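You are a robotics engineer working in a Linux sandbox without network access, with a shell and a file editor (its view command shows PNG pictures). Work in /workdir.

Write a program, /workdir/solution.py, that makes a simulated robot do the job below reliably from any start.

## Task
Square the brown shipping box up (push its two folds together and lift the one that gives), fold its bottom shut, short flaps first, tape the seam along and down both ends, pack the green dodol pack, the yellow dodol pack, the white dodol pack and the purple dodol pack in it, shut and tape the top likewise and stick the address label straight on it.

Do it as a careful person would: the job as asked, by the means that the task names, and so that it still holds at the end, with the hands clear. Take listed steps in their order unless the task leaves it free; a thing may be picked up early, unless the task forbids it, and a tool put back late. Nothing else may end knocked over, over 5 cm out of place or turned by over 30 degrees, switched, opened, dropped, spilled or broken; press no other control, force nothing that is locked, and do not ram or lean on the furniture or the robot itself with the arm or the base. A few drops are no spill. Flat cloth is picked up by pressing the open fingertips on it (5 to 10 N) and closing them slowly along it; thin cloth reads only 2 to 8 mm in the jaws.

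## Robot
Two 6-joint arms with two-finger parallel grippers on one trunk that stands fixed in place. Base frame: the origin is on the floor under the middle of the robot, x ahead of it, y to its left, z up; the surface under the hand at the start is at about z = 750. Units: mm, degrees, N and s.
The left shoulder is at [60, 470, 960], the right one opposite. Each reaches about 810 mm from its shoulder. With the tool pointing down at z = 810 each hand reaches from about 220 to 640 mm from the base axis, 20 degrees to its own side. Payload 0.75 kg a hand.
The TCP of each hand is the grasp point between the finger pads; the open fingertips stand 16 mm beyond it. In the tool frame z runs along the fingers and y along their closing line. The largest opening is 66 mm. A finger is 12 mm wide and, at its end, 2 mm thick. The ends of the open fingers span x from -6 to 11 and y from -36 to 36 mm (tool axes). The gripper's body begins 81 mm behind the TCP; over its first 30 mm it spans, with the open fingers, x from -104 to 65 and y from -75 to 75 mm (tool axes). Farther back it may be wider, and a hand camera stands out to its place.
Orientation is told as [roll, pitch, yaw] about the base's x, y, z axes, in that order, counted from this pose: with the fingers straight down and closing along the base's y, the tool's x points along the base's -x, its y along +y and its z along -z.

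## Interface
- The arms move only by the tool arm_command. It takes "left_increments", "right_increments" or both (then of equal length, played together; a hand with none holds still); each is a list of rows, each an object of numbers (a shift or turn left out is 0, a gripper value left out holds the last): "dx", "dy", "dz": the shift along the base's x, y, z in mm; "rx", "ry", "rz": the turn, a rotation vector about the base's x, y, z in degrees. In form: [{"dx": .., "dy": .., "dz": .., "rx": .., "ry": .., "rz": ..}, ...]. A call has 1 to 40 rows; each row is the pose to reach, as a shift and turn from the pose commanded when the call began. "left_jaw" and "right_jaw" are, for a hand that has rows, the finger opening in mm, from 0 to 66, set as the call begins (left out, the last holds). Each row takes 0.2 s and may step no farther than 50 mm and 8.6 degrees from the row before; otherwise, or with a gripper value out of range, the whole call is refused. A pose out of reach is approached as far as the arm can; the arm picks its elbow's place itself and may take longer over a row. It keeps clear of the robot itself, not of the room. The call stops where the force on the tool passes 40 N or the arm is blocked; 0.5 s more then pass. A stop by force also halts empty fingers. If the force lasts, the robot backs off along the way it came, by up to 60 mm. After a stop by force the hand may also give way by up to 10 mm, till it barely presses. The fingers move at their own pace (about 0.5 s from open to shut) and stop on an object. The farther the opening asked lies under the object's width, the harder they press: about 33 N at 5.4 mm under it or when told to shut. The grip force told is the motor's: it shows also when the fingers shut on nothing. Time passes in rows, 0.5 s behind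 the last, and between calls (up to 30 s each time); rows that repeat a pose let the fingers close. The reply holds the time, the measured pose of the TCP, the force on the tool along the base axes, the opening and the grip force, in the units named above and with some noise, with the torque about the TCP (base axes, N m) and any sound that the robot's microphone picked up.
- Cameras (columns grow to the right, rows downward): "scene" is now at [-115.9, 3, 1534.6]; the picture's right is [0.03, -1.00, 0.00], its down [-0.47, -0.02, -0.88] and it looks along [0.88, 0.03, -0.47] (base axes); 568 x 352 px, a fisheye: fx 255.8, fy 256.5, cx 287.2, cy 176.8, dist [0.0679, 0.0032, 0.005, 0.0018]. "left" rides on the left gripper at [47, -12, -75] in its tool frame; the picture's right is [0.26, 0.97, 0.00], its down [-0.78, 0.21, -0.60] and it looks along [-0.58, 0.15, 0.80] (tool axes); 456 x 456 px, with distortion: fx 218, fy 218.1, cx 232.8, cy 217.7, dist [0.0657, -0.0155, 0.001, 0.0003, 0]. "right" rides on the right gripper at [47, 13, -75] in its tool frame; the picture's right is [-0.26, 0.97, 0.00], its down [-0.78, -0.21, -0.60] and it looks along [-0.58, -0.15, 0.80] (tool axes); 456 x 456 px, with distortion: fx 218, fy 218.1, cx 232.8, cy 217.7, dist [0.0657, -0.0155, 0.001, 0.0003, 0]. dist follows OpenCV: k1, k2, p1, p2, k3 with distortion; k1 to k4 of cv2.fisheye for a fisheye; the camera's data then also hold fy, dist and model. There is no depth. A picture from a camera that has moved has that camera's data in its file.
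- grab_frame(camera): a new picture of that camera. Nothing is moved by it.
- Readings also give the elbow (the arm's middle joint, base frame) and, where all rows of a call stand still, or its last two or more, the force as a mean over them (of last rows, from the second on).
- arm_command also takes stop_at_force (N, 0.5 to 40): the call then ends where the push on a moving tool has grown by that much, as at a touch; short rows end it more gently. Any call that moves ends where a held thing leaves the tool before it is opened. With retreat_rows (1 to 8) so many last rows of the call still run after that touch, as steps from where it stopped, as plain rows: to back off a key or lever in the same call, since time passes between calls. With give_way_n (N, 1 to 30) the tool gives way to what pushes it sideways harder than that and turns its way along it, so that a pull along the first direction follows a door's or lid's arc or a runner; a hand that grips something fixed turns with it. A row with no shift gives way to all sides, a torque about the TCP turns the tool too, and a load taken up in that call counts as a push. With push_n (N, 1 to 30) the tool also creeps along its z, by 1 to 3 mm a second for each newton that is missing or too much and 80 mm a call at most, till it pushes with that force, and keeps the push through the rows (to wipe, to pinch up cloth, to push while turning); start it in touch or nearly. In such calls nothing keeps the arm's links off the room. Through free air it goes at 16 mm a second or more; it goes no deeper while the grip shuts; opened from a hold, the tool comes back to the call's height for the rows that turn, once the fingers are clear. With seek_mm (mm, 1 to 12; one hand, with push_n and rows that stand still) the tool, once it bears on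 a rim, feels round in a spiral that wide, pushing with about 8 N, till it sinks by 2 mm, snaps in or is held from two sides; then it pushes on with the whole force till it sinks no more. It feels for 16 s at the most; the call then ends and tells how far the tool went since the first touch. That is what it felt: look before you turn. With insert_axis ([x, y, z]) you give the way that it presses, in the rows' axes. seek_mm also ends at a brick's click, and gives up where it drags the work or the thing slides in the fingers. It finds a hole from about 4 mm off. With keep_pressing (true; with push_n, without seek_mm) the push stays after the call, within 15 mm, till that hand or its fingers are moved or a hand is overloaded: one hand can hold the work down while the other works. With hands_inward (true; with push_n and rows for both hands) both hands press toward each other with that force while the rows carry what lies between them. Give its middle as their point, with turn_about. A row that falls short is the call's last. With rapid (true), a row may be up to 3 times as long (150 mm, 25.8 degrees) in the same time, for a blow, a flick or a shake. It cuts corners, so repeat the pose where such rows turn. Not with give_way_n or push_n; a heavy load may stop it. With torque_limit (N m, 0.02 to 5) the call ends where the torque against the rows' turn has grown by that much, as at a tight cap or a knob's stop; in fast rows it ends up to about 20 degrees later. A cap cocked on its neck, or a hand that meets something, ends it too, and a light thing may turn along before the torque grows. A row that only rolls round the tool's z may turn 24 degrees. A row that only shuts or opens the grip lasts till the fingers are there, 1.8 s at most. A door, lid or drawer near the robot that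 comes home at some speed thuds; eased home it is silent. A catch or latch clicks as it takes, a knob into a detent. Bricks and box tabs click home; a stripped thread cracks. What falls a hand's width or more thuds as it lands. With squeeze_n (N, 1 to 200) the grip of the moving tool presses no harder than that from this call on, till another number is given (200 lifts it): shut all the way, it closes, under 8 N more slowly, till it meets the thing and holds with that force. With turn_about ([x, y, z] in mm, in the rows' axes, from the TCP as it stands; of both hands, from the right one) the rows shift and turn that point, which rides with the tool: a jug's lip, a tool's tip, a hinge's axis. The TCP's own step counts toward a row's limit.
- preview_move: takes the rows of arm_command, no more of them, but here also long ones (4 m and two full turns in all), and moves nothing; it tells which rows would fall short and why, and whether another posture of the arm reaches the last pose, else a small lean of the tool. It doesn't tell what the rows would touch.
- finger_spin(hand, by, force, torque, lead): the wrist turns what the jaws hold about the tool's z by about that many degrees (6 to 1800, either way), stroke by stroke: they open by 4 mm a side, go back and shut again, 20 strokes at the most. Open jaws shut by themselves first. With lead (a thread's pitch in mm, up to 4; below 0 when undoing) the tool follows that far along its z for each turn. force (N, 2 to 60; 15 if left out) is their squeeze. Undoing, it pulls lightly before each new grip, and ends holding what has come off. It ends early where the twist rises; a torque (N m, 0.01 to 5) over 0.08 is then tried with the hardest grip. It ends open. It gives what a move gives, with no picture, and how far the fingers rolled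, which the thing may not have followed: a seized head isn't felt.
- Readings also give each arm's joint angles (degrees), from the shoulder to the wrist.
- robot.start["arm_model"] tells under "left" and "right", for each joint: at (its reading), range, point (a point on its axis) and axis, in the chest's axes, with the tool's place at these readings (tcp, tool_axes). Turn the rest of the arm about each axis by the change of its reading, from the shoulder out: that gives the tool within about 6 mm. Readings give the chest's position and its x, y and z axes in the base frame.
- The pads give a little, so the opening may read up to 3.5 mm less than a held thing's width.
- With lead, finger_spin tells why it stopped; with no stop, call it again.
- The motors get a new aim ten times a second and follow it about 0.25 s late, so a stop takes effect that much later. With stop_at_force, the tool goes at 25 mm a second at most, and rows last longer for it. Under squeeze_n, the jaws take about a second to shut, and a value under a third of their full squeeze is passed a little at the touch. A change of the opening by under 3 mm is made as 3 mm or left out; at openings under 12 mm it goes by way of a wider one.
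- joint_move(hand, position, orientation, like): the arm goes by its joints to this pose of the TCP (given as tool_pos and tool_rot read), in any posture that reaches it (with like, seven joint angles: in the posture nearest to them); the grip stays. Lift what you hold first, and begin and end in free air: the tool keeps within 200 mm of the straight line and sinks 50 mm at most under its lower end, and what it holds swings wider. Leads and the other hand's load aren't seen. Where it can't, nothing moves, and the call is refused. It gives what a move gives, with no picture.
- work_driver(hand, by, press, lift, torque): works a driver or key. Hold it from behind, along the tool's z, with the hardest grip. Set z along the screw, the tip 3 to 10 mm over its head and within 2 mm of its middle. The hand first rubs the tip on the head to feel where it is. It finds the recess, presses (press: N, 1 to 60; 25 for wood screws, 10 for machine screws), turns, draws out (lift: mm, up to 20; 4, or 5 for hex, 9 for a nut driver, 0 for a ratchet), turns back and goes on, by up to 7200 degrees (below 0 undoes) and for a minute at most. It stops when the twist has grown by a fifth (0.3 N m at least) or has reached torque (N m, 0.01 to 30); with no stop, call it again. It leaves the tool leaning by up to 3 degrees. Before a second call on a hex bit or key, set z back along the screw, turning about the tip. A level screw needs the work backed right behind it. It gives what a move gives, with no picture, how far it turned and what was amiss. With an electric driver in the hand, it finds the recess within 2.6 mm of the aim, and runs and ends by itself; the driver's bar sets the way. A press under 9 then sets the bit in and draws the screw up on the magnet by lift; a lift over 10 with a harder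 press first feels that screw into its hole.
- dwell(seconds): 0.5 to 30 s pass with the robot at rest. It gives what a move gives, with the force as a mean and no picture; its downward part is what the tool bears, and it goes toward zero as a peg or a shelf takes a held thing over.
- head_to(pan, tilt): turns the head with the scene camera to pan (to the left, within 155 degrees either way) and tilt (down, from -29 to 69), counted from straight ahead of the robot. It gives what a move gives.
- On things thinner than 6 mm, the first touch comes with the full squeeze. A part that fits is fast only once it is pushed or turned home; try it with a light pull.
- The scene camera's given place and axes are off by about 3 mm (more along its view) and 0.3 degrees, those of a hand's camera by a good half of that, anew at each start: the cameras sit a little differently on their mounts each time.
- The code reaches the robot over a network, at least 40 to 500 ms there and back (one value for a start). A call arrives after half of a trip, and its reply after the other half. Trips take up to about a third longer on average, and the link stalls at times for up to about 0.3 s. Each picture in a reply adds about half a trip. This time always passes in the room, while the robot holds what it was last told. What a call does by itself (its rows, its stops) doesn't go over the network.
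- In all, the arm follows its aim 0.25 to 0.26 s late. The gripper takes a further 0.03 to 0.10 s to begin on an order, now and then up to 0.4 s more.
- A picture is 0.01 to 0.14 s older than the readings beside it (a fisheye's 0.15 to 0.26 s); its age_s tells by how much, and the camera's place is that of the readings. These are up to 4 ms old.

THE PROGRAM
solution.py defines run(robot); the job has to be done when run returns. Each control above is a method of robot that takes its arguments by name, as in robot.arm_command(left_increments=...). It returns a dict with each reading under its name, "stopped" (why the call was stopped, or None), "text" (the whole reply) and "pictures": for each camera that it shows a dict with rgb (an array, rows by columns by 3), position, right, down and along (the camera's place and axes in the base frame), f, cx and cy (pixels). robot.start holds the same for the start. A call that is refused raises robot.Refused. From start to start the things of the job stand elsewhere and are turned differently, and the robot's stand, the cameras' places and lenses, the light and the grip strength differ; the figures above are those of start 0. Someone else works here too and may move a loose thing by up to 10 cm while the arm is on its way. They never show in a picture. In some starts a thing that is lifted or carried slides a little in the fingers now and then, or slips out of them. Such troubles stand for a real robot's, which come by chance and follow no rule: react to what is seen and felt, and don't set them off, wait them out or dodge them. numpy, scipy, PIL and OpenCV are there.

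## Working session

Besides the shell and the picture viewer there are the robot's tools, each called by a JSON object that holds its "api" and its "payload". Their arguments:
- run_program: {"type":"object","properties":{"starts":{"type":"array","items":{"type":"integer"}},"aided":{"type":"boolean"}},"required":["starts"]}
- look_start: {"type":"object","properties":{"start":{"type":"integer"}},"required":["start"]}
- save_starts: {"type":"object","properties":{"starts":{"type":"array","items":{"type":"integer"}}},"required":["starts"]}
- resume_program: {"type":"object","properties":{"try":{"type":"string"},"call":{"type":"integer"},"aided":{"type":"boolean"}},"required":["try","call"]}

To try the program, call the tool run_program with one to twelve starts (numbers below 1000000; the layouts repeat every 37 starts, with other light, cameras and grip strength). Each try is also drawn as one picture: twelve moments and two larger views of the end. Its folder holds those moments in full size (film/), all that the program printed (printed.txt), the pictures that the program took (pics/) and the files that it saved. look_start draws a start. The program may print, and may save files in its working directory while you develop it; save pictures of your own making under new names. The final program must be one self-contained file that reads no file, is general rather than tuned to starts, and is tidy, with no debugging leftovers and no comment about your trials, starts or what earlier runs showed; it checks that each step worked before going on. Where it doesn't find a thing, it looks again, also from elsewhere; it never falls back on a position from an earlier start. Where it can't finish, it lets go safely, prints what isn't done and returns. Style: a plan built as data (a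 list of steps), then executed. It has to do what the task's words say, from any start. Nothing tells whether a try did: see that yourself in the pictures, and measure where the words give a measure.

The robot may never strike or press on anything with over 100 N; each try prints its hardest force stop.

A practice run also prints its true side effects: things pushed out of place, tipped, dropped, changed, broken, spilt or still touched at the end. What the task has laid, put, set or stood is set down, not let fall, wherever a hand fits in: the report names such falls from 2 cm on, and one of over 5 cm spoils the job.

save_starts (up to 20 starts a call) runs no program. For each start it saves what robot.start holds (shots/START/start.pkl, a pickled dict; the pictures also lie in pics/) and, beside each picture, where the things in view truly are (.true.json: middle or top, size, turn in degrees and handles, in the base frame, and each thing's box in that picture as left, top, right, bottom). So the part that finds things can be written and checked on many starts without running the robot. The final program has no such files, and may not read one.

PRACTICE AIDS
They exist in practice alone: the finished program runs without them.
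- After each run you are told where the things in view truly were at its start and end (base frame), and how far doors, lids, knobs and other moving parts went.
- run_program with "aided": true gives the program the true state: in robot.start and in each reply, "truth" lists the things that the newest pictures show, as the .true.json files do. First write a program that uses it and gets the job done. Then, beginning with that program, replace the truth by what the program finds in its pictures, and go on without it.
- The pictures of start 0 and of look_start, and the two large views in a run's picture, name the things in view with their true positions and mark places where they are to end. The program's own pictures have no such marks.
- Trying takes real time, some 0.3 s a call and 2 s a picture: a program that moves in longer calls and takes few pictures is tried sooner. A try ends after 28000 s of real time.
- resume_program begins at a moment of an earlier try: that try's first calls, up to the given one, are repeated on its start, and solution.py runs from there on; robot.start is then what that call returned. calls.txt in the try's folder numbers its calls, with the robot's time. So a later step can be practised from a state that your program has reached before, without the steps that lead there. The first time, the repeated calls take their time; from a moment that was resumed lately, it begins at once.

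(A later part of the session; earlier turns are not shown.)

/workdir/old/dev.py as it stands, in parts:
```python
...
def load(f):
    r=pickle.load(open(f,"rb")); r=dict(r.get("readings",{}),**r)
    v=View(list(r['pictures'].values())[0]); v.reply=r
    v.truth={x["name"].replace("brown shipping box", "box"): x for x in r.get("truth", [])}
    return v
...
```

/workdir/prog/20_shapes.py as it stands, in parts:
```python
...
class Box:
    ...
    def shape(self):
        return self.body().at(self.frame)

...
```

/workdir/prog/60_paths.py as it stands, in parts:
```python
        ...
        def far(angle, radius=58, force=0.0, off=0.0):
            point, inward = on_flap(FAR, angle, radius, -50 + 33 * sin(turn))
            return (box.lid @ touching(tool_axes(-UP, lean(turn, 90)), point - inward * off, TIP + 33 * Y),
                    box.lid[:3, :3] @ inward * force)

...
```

View /workdir/runs/119_start73/film.png

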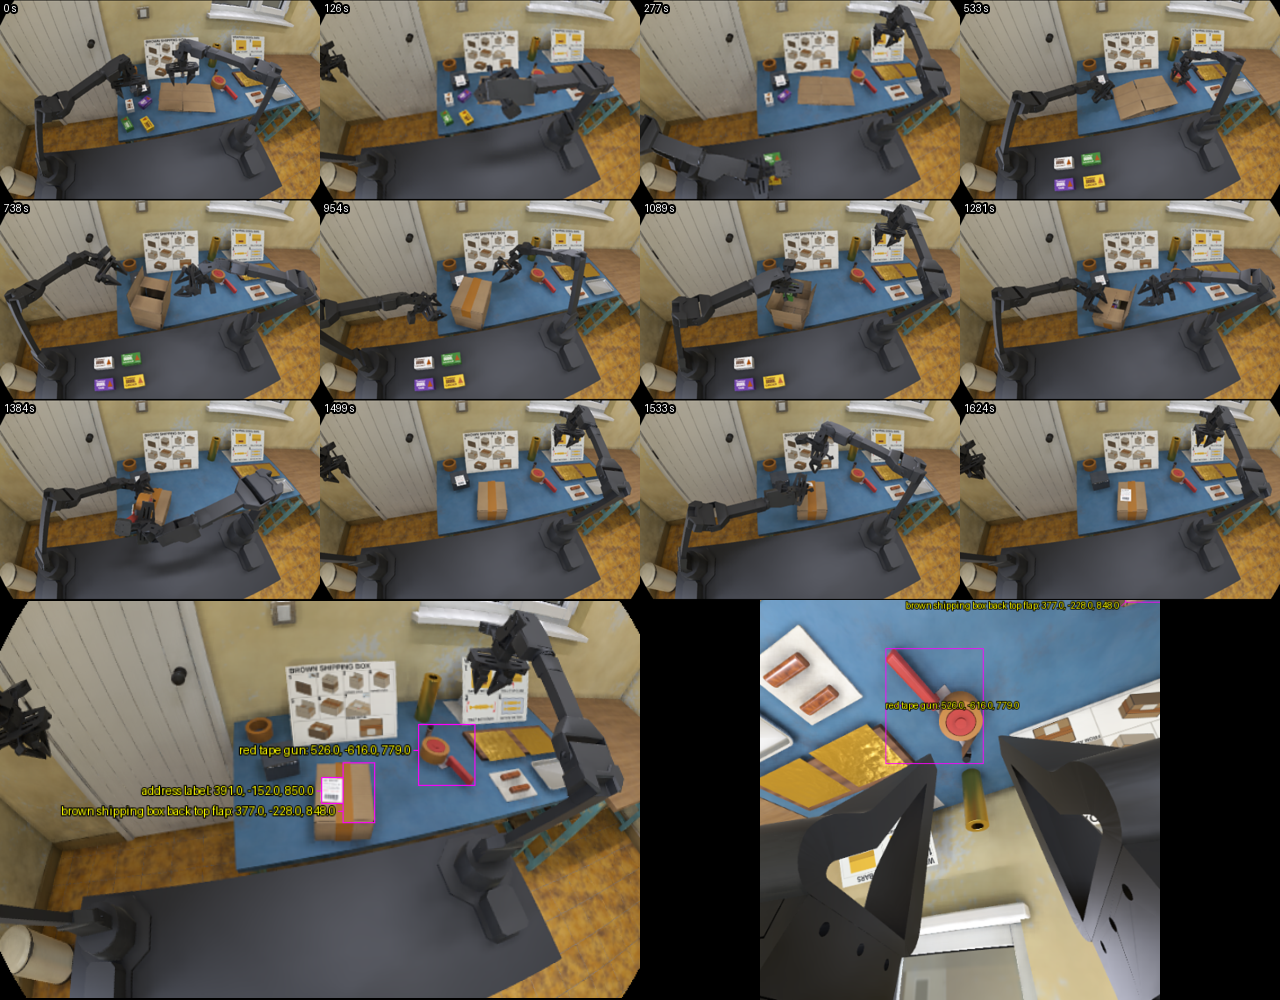

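```bash
cd /workdir && cat > /tmp/m.py <<'EOF'
import glob, sys, cv2, numpy as np
run=sys.argv[1]
rows=[]
for d in sorted(glob.glob(f'/workdir/runs/{run}_start*'), key=lambda s:int(s.split('start')[-1])):
    f=sorted(glob.glob(d+'/film/*.png'))[-1]
    im=cv2.imread(f)
    h,w=im.shape[:2]
    c=im[int(h*0.2):int(h*0.72), int(w*0.3):int(w*0.8)]
    c=cv2.resize(c,(480,310),interpolation=cv2.INTER_CUBIC)
    cv2.putText(c,d.split('start')[-1],(5,20),0,0.7,(0,255,255),2)
    rows.append(c)
while len(rows)%3: rows.append(rows[0]*0)
cv2.imwrite('/workdir/v/ends.png',np.vstack([np.hstack(rows[i:i+3]) for i in range(0,len(rows),3)]))
print(im.shape)
EOF
cp /tmp/m.py ends.py; python3 ends.py 119
```

```text
(400, 640, 3)
```

View /workdir/v/ends.png

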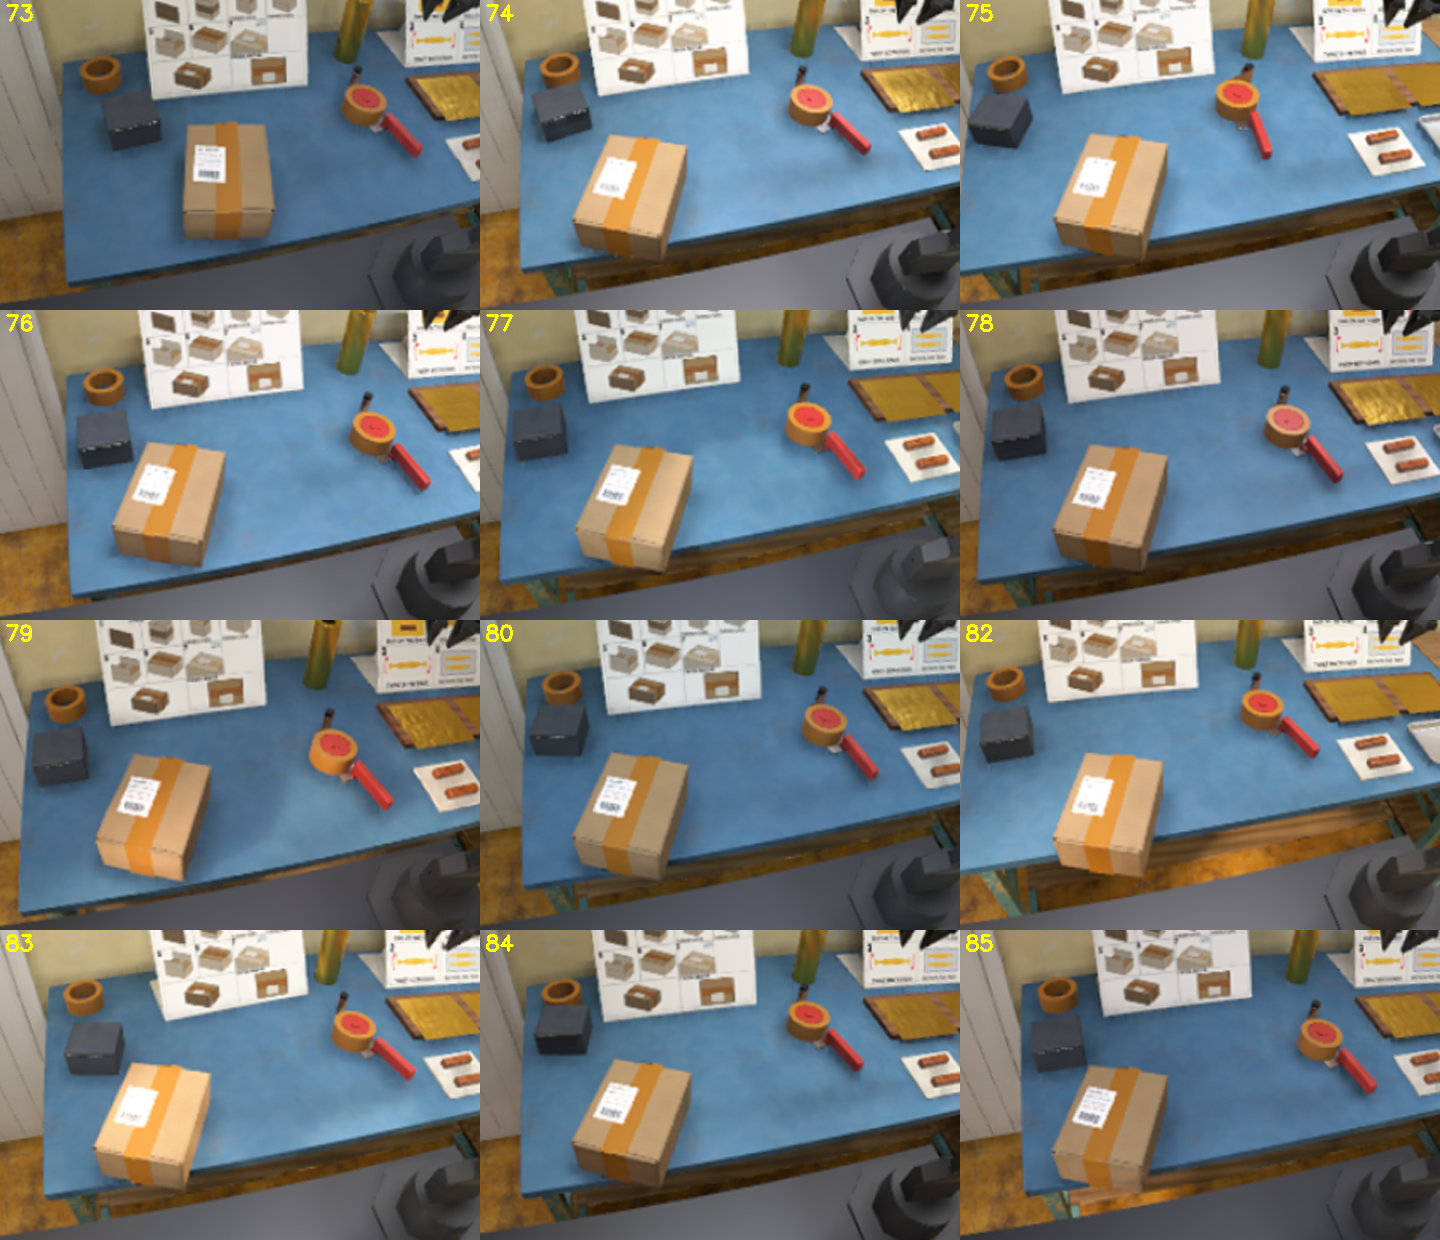

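```bash
cd /workdir; grep -n "def check_tape" -B32 -A32 prog/80_steps.py
```

```text
364-    left = {"left": holding_seam(world.box)}
365-    world.approach("right", [paths()["right"]])
366-    world.find_in_hand("right", world.look("scene"), world.look("right"))
367-    arm.tip = apply(arm.in_hand, ROLLER)
368-    rips = world.sounds.count("rip")
369-    world.play(paths(), "come", step=20, turn=5)
370-    world.play(paths("hold"), "touch", step=4)
371-    rips = max(rips + 1, world.sounds.count("rip"))
372-    begun = any(world.sounds.count("rip") > rips for _ in world.listening(paths("hold"), "start"))
373-    world.play(paths("hold"), "up", "begin", step=5, turn=3)
374-    world.play(left, "leave", step=12)
375-    world.follow_box()
376-    world.play(paths(), "along", step=5, turn=3)
377-    world.play(left, "steady", step=8)
378-    world.follow_box()
379-    world.play(paths("steady"), "over", step=4, turn=3)
380-    for sunk, _ in enumerate(world.listening(paths("steady"), "sink")):
381-        if roller_depth(world) > 16:
382-            break
383-    for heard in world.listening(paths("steady"), "down", sunk):
384-        if (ended := "rip" in heard and roller_depth(world) > 33) or roller_depth(world) > 55:
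385-            break
386-    for heard in world.listening(paths("steady"), "cut"):
387-        if "snap" in heard:
388-            break
389-    world.play(paths("steady"), "off", step=4, turn=3)
390-    if begun and ended:
391-        world.taped = world.box.stance
392-    world.play(paths(), "leave", step=15)
393-    world.play(left, "free", step=15)
394-
395-
396:def check_tape(world):
397-    world.rest(*SIDE)
398-    view = world.look("scene")
399-    lid = world.find_box(view, like=world.box.sprung((LEFT, RIGHT), (90, 55))).lid
400-    heard, world.taped = world.taped == world.box.stance, None
401-    if not heard:
402-        raise Failed("the tape was not heard to stick down both ends")
403-    if world.box.flaps.min() < 70 or not tape_shows(view, lid, np.outer(np.linspace(-103, 103, 12), X)):
404-        raise Failed("the seam is not taped all along")
405-    world.box.flaps[:] = 90
406-    for wall, hand in ((NEAR, "left"), (FAR, "right")):
407-        leg = OUTWARD[wall] * (LENGTH / 2 + BOARD) - np.outer((14, 32, 52), UP)
408-        if wall == FAR or not tape_shows(view, lid, leg):
409-            if not tape_shows(world.look_at(hand, apply(lid, leg[1]), 180, lid[:3, :3] @ OUTWARD[wall]), lid, leg):
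410-                raise Failed("the tape does not go down both ends")
411-    world.rest(*SIDE)
412-
413-
414-def turn_over(world):
415-    if world.box.stance == "upright":
416-        return
417-    if world.attempt:
418-        realign(world)
419-    goal = landing(world.station)
420-    world.box_may_be = [world.box, Box("upright", goal)]
421-    paths = world.reach("box", lambda hand: flipping(world.box, goal, hand), BOTH_OPEN)
422-    world.play(paths, "come", step=20)
423-    world.play(paths, "clasp", step=4)
424-    world.play(paths, "lift", step=10)
425-    world.play(paths, "rise", step=15, turn=4)
426-    world.play(paths, "roll", turn=5)
427-    world.play(paths, "lower", step=15, turn=4)
428-    world.play(paths, "put", step=5)
```

```bash
cd /workdir && ls runs/119_start74/pics | tail -40 | tr '\n' ' '; cat runs/119_start74/pics/$(ls runs/119_start74/pics | grep json | tail -1); echo; tail -5 runs/119_start74/calls.txt | cut -c1-200
```

```text
453_scene.json 453_scene.png 454_right.json 454_right.png 458_scene.json 458_scene.png 459_right.json 459_right.png 474_right.json 474_right.png 477_scene.json 477_scene.png 479_right.json 479_right.png 481_scene.json 481_scene.png 487_left.json 487_left.png 492_left.json 492_left.png 493_scene.json 493_scene.png 495_right.json 495_right.png 496_scene.json 496_scene.png 497_scene.json 497_scene.png 512_scene.json 512_scene.png 514_right.json 514_right.png 516_right.json 516_right.png 517_scene.json 517_scene.png 523_scene.json 523_scene.png 525_right.json 525_right.png {"position": [333.3, -88.0, 1067.6], "right": [-0.7988, 0.6016, 0.0048], "down": [0.4134, 0.5432, 0.7309], "along": [0.4371, 0.5858, -0.6826], "f": 218.0, "cx": 232.8, "cy": 217.7, "fy": 218.1, "dist": [0.0657, -0.0155, 0.001, 0.0003, 0], "model":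 "radial", "age_s": 0.024}
489 1438.5 s arm_command
490 1438.6 s grab_frame
491 1446.4 s arm_command
492 1446.5 s grab_frame
493 1453.8 s arm_command
```

```bash
cd /workdir && cat > far.py <<'EOF'
import glob, sys, cv2, json, numpy as np
run=sys.argv[1]; rows=[]
for d in sorted(glob.glob(f'/workdir/runs/{run}_start*'), key=lambda s:int(s.split('start')[-1])):
    L=[]; inside=None
    for j in sorted(glob.glob(d+'/pics/*.json')):
        m=json.load(open(j)); n=int(j.split('/')[-1].split('_')[0])
        if 'right' in j.split('/')[-1] and m['along'][0]<-0.35 and n>200 and m['position'][0]>480 and m['position'][2]<1020: L.append((n,j))
        if 'left' in j.split('/')[-1] and n>300 and m['along'][2]<-0.5 and 250<m['position'][0]<500 and -200<m['position'][1]<150 and n<int(sorted(glob.glob(d+'/pics/*.json'))[-1].split('/')[-1].split('_')[0])-75: inside=(n,j)
    print(d[-8:],[n for n,_ in L],inside and inside[0])
    ims=[]
    for n,j in ([L[0],L[-1]] if L else [])+([inside] if inside else []):
        c=cv2.resize(cv2.imread(j[:-4]+'png'),(240,240),interpolation=cv2.INTER_AREA)
        cv2.putText(c,d.split('start')[-1]+':%d'%n,(5,20),0,0.6,(0,255,255),2); ims.append(c)
    while len(ims)<3: ims.append(np.zeros((240,240,3),np.uint8))
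    rows.append(np.hstack(ims))
if len(rows)%2: rows.append(rows[0]*0)
cv2.imwrite('/workdir/v/far.png',np.vstack([np.hstack(rows[i:i+2]) for i in range(0,len(rows),2)]))
EOF
python3 far.py 119
```

```text
_start73 [525] 367
_start74 [] 321
_start75 [491] 324
_start76 [525] 365
_start77 [496] 339
_start78 [490] 330
_start79 [503] 347
_start80 [] 427
_start82 [525] 361
_start83 [] 317
_start84 [499] 340
_start85 [498] 329
```

View /workdir/v/far.png

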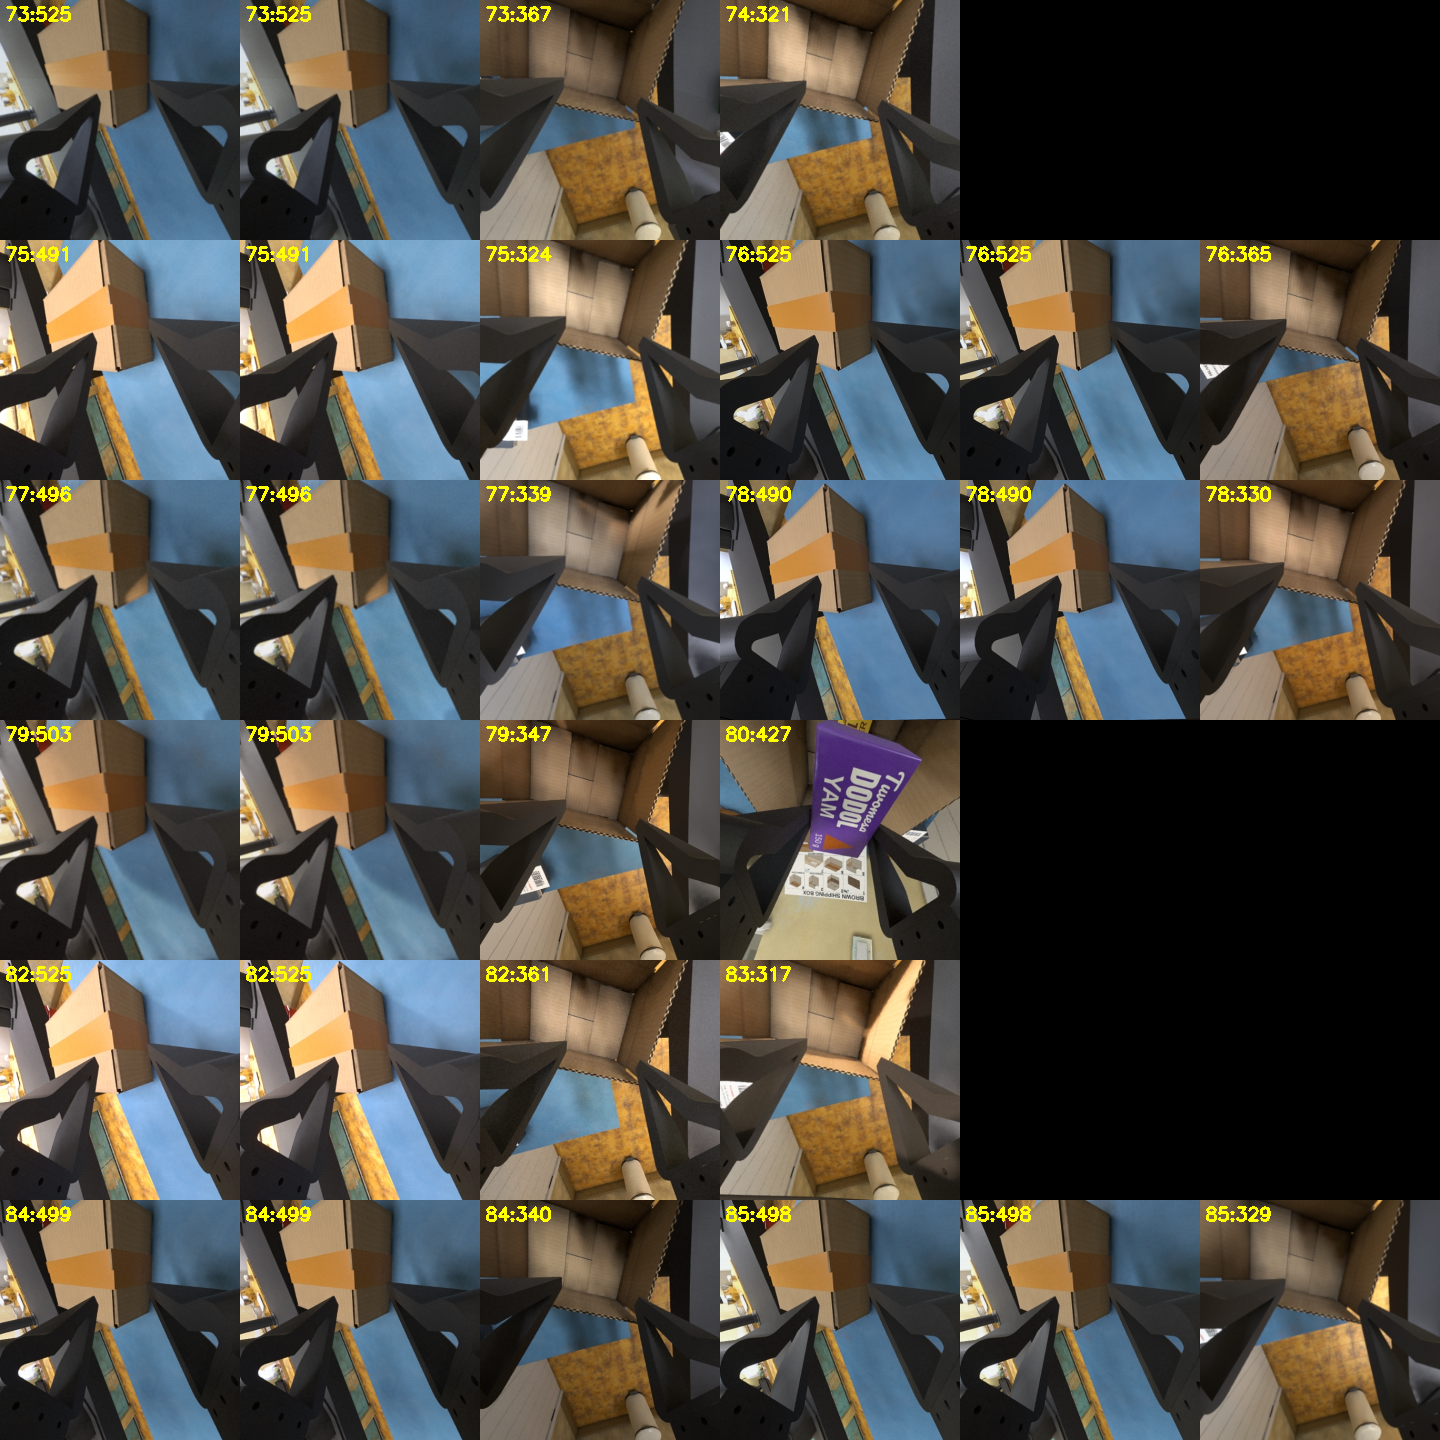

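```bash
cd /workdir && grep -n "^def pack" -A32 prog/80_steps.py; cat > far.py <<'EOF'
import glob, sys, cv2, json, numpy as np
run=sys.argv[1]; only=sys.argv[2:]; cells=[]
for d in sorted(glob.glob(f'/workdir/runs/{run}_start*'), key=lambda s:int(s.split('start')[-1])):
    s=d.split('start')[-1]; far=None; best=(0,None,None)
    for j in sorted(glob.glob(d+'/pics/*.json')):
        m=json.load(open(j)); name=j.split('/')[-1]; n=int(name.split('_')[0])
        if 'right' in name and m['along'][0]<-0.15 and n>420 and m['position'][0]>480 and m['position'][2]<1020: far=(n,j)
        if 'left' in name and n>340 and m['position'][0]>230:
            h=cv2.cvtColor(cv2.imread(j[:-4]+'png'),cv2.COLOR_BGR2HSV)
            purple=((h[...,0]>122)&(h[...,0]<150)&(h[...,1]>90)).sum(); green=((h[...,0]>40)&(h[...,0]<80)&(h[...,1]>90)).sum()
            if purple>1500 and green>200: best=(1,n,j)
    ims=[]
    for x in (far,best[1:] if best[0] else None):
        c=np.zeros((240,240,3),np.uint8) if not x else cv2.resize(cv2.imread(x[1][:-4]+'png'),(240,240),interpolation=cv2.INTER_AREA)
        cv2.putText(c,s+':%s'%(x and x[0]),(5,20),0,0.6,(0,255,255),2); ims.append(c)
    cells.append(np.hstack(ims))
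while len(cells)%3: cells.append(cells[0]*0)
cv2.imwrite('/workdir/v/far.png',np.vstack([np.hstack(cells[i:i+3]) for i in range(0,len(cells),3)]))
EOF
python3 far.py 119
```

```text
446:def pack(world, name):
447-    def plan(spare):
448-        return plan_taking(world, [name], [pack_grasp(*SLOTS[name][2:])],
449-                           lambda _, grasp: packing(world.box, name, grasp), spare)
450-
451-    if not plan(0):
452-        realign(world)
453-    if not plan(world.caution):
454-        put_aside(world, name)
455-    if not (move := plan(0)):
456-        raise Failed(f"no hand can bring the {name} pack into the box")
457-    hand = move[1]
458-    take_pack(world, *move)
459-    paths = world.reach("box", lambda _: packing(world.box, name, inv(world[hand].in_hand)), {hand: None})
460-    release_pack(world, paths)
461-    if share_of(world.look(hand), name, apply(slot_place(world.box, name), PACK_TOP)) < 0.2:
462-        raise Failed(f"the {name} pack is not in its place in the box")
463-    del world.places[name]
464-
465-
466-def take_label(world):
467-    """Peels the label off the feeder, unless that is done."""
468-    world.rest(*SIDE)
469-    view = world.look("scene")
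470-    world.find_box(view)
471-    world.find("feeder", view)
472-    if share_of(view, "white", apply(world.places["feeder"] @ LABEL_ON_FEEDER, LABEL_POINTS)) < 0.3:
473-        return
474-    for arm in world.arms.values():
475-        arm.hold(None)
476-    world.shapes["feeder"] = SHAPES["feeder"]
477-    for spare in (world.caution, 0, 0, 0):
478-        if plan := plan_labelling(world, world.box, spare):
```

View /workdir/v/far.png

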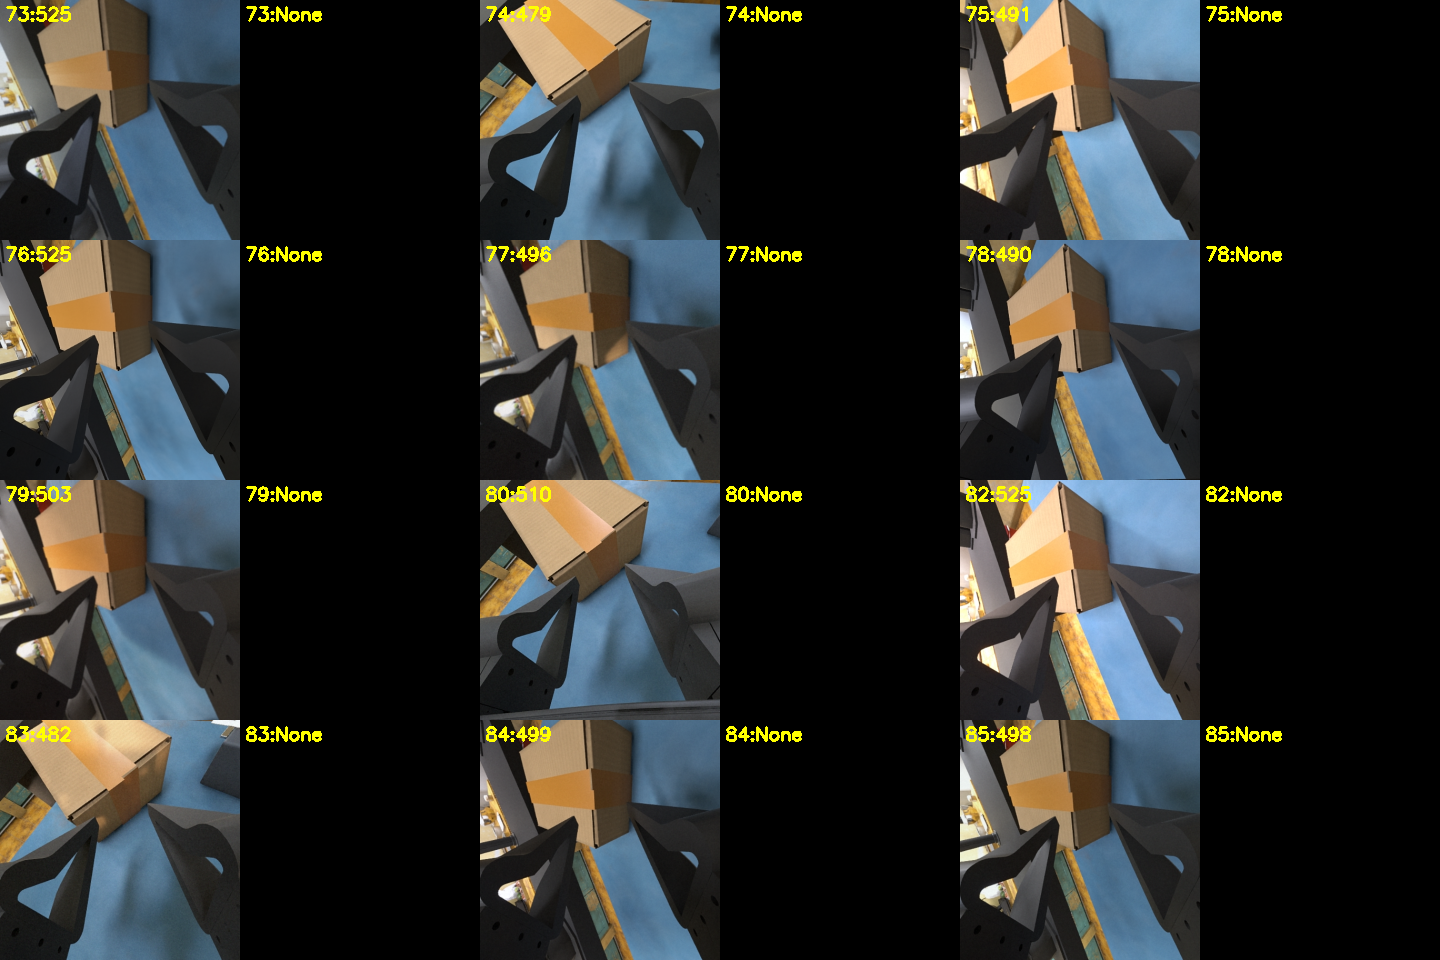

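```bash
cd /workdir && cat > inside.py <<'EOF'
import glob, sys, cv2, json, numpy as np
run=sys.argv[1]; cells=[]
for d in sorted(glob.glob(f'/workdir/runs/{run}_start*'), key=lambda s:int(s.split('start')[-1])):
    s=d.split('start')[-1]; x=None
    for j in sorted(glob.glob(d+'/pics/*_left.json')):
        n=int(j.split('/')[-1].split('_')[0])
        if n>340:
            h=cv2.cvtColor(cv2.imread(j[:-4]+'png'),cv2.COLOR_BGR2HSV)
            if ((h[...,0]>122)&(h[...,0]<150)&(h[...,1]>90)).sum()>1000: x=(n,j)
    c=np.zeros((300,300,3),np.uint8) if not x else cv2.resize(cv2.imread(x[1][:-4]+'png'),(300,300),interpolation=cv2.INTER_AREA)
    cv2.putText(c,s+':%s'%(x and x[0]),(5,20),0,0.6,(0,255,255),2); cells.append(c)
while len(cells)%4: cells.append(cells[0]*0)
cv2.imwrite('/workdir/v/inside.png',np.vstack([np.hstack(cells[i:i+4]) for i in range(0,len(cells),4)]))
EOF
python3 inside.py 119
```

```text
(no output)
```

View /workdir/v/inside.png

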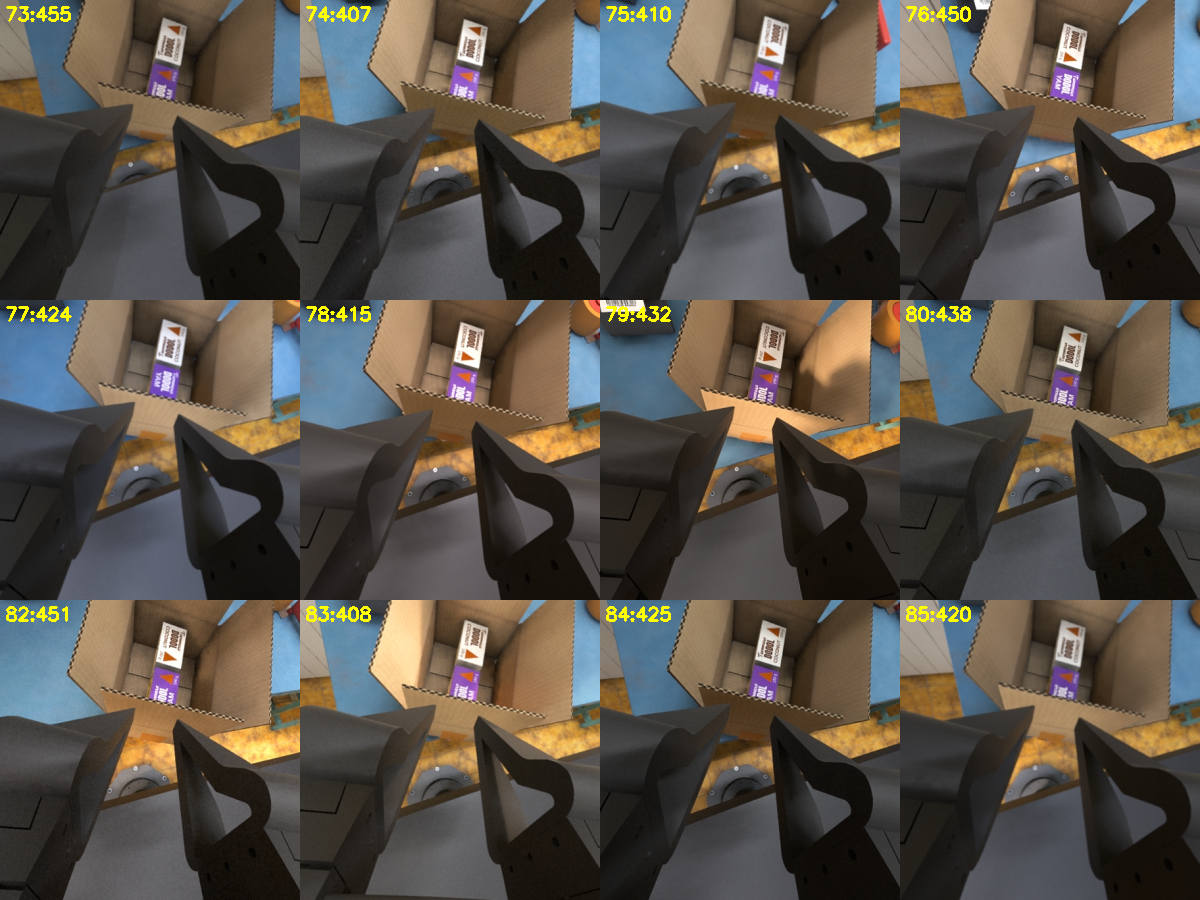

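```bash
cd /workdir && cmp solution.py old/final119.py && grep -n "#" solution.py | cut -c1-170; grep -n "open(\|pickle\|truth\|print(" solution.py
```

```text
18:# ---------------------------------------------------------------- geometry (mm, degrees)
182:# ---------------------------------------------------------------- arm kinematics
284:# ---------------------------------------------------------------- shapes of the things and of the robot
373:# The hand, in the tool's frame. Its fingers taper to a thin tip.
404:# The box: four walls and eight flaps. Standing, its x runs along the seam, away from the robot.
480:# A pack, the feeder and the gun have their frames on the bench under their middles; x is along the long side of a
481:# pack, into the feeder from its label's side, and toward the gun's roller.
496:# On its edge, the gun also shows the tape that runs from the roll round the roller.
505:# ---------------------------------------------------------------- moving soft arms accurately
733:        # Rows cannot lead through a straight wrist, so that part goes by the joints, a few steps at a time.
757:# ---------------------------------------------------------------- pictures
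760:# Hue, its tolerance, and the ranges of saturation and brightness, once the bench's blue is made BENCH_RGB.
793:        # What is overexposed has no colour of its own.
879:# ---------------------------------------------------------------- finding known shapes in pictures
1054:            # Far from the middle of the area, the thing is seen from another side than was assumed.
1074:# ---------------------------------------------------------------- what the robot knows of the bench
1183:        # Paper looks much like the white pack, so that is first sought among the other packs.
1379:# ---------------------------------------------------------------- the hands' paths
1380:# Where there is a choice, a list of paths is given.
1683:# The gun's handle is gripped with the hand leaning toward the roll, so that the handle's end bears on the hand.
1686:# A push on the roller pries the fingers apart: their opening with no load, and the roller's way for each mm more.
1750:        # A push toward the robot also deflects the arm to the left.
1801:# Where the packs go in the box: along the seam, the layer, and how the hand leans and grips for that place.
1864:# ---------------------------------------------------------------- making room on the bench
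1866:# Places for the box at which both hands can do all their work.
1974:    # A slide is never exact, so a place with room and reach to spare is better.
2047:# ---------------------------------------------------------------- the steps
2195:                # The fold has got between the fingers, so the leading one is too high.
2219:        # A stop by force here means that the creases are at their end.
2359:    # Where someone else has put the gun is its place from then on.
2625:# ---------------------------------------------------------------- the plan
2627:# Each step is a task and its actions. A step that goes wrong is begun anew, from what the cameras then show.
2588:        print(f"The label sticks {askew:.0f} degrees askew.")
2658:            print(f"Trying to {task}: {trouble}.")
2668:            print("Not done:", "; ".join(task for task, *_ in PLAN[number:]))
2670:    print("The box is packed, taped and labelled.")
```

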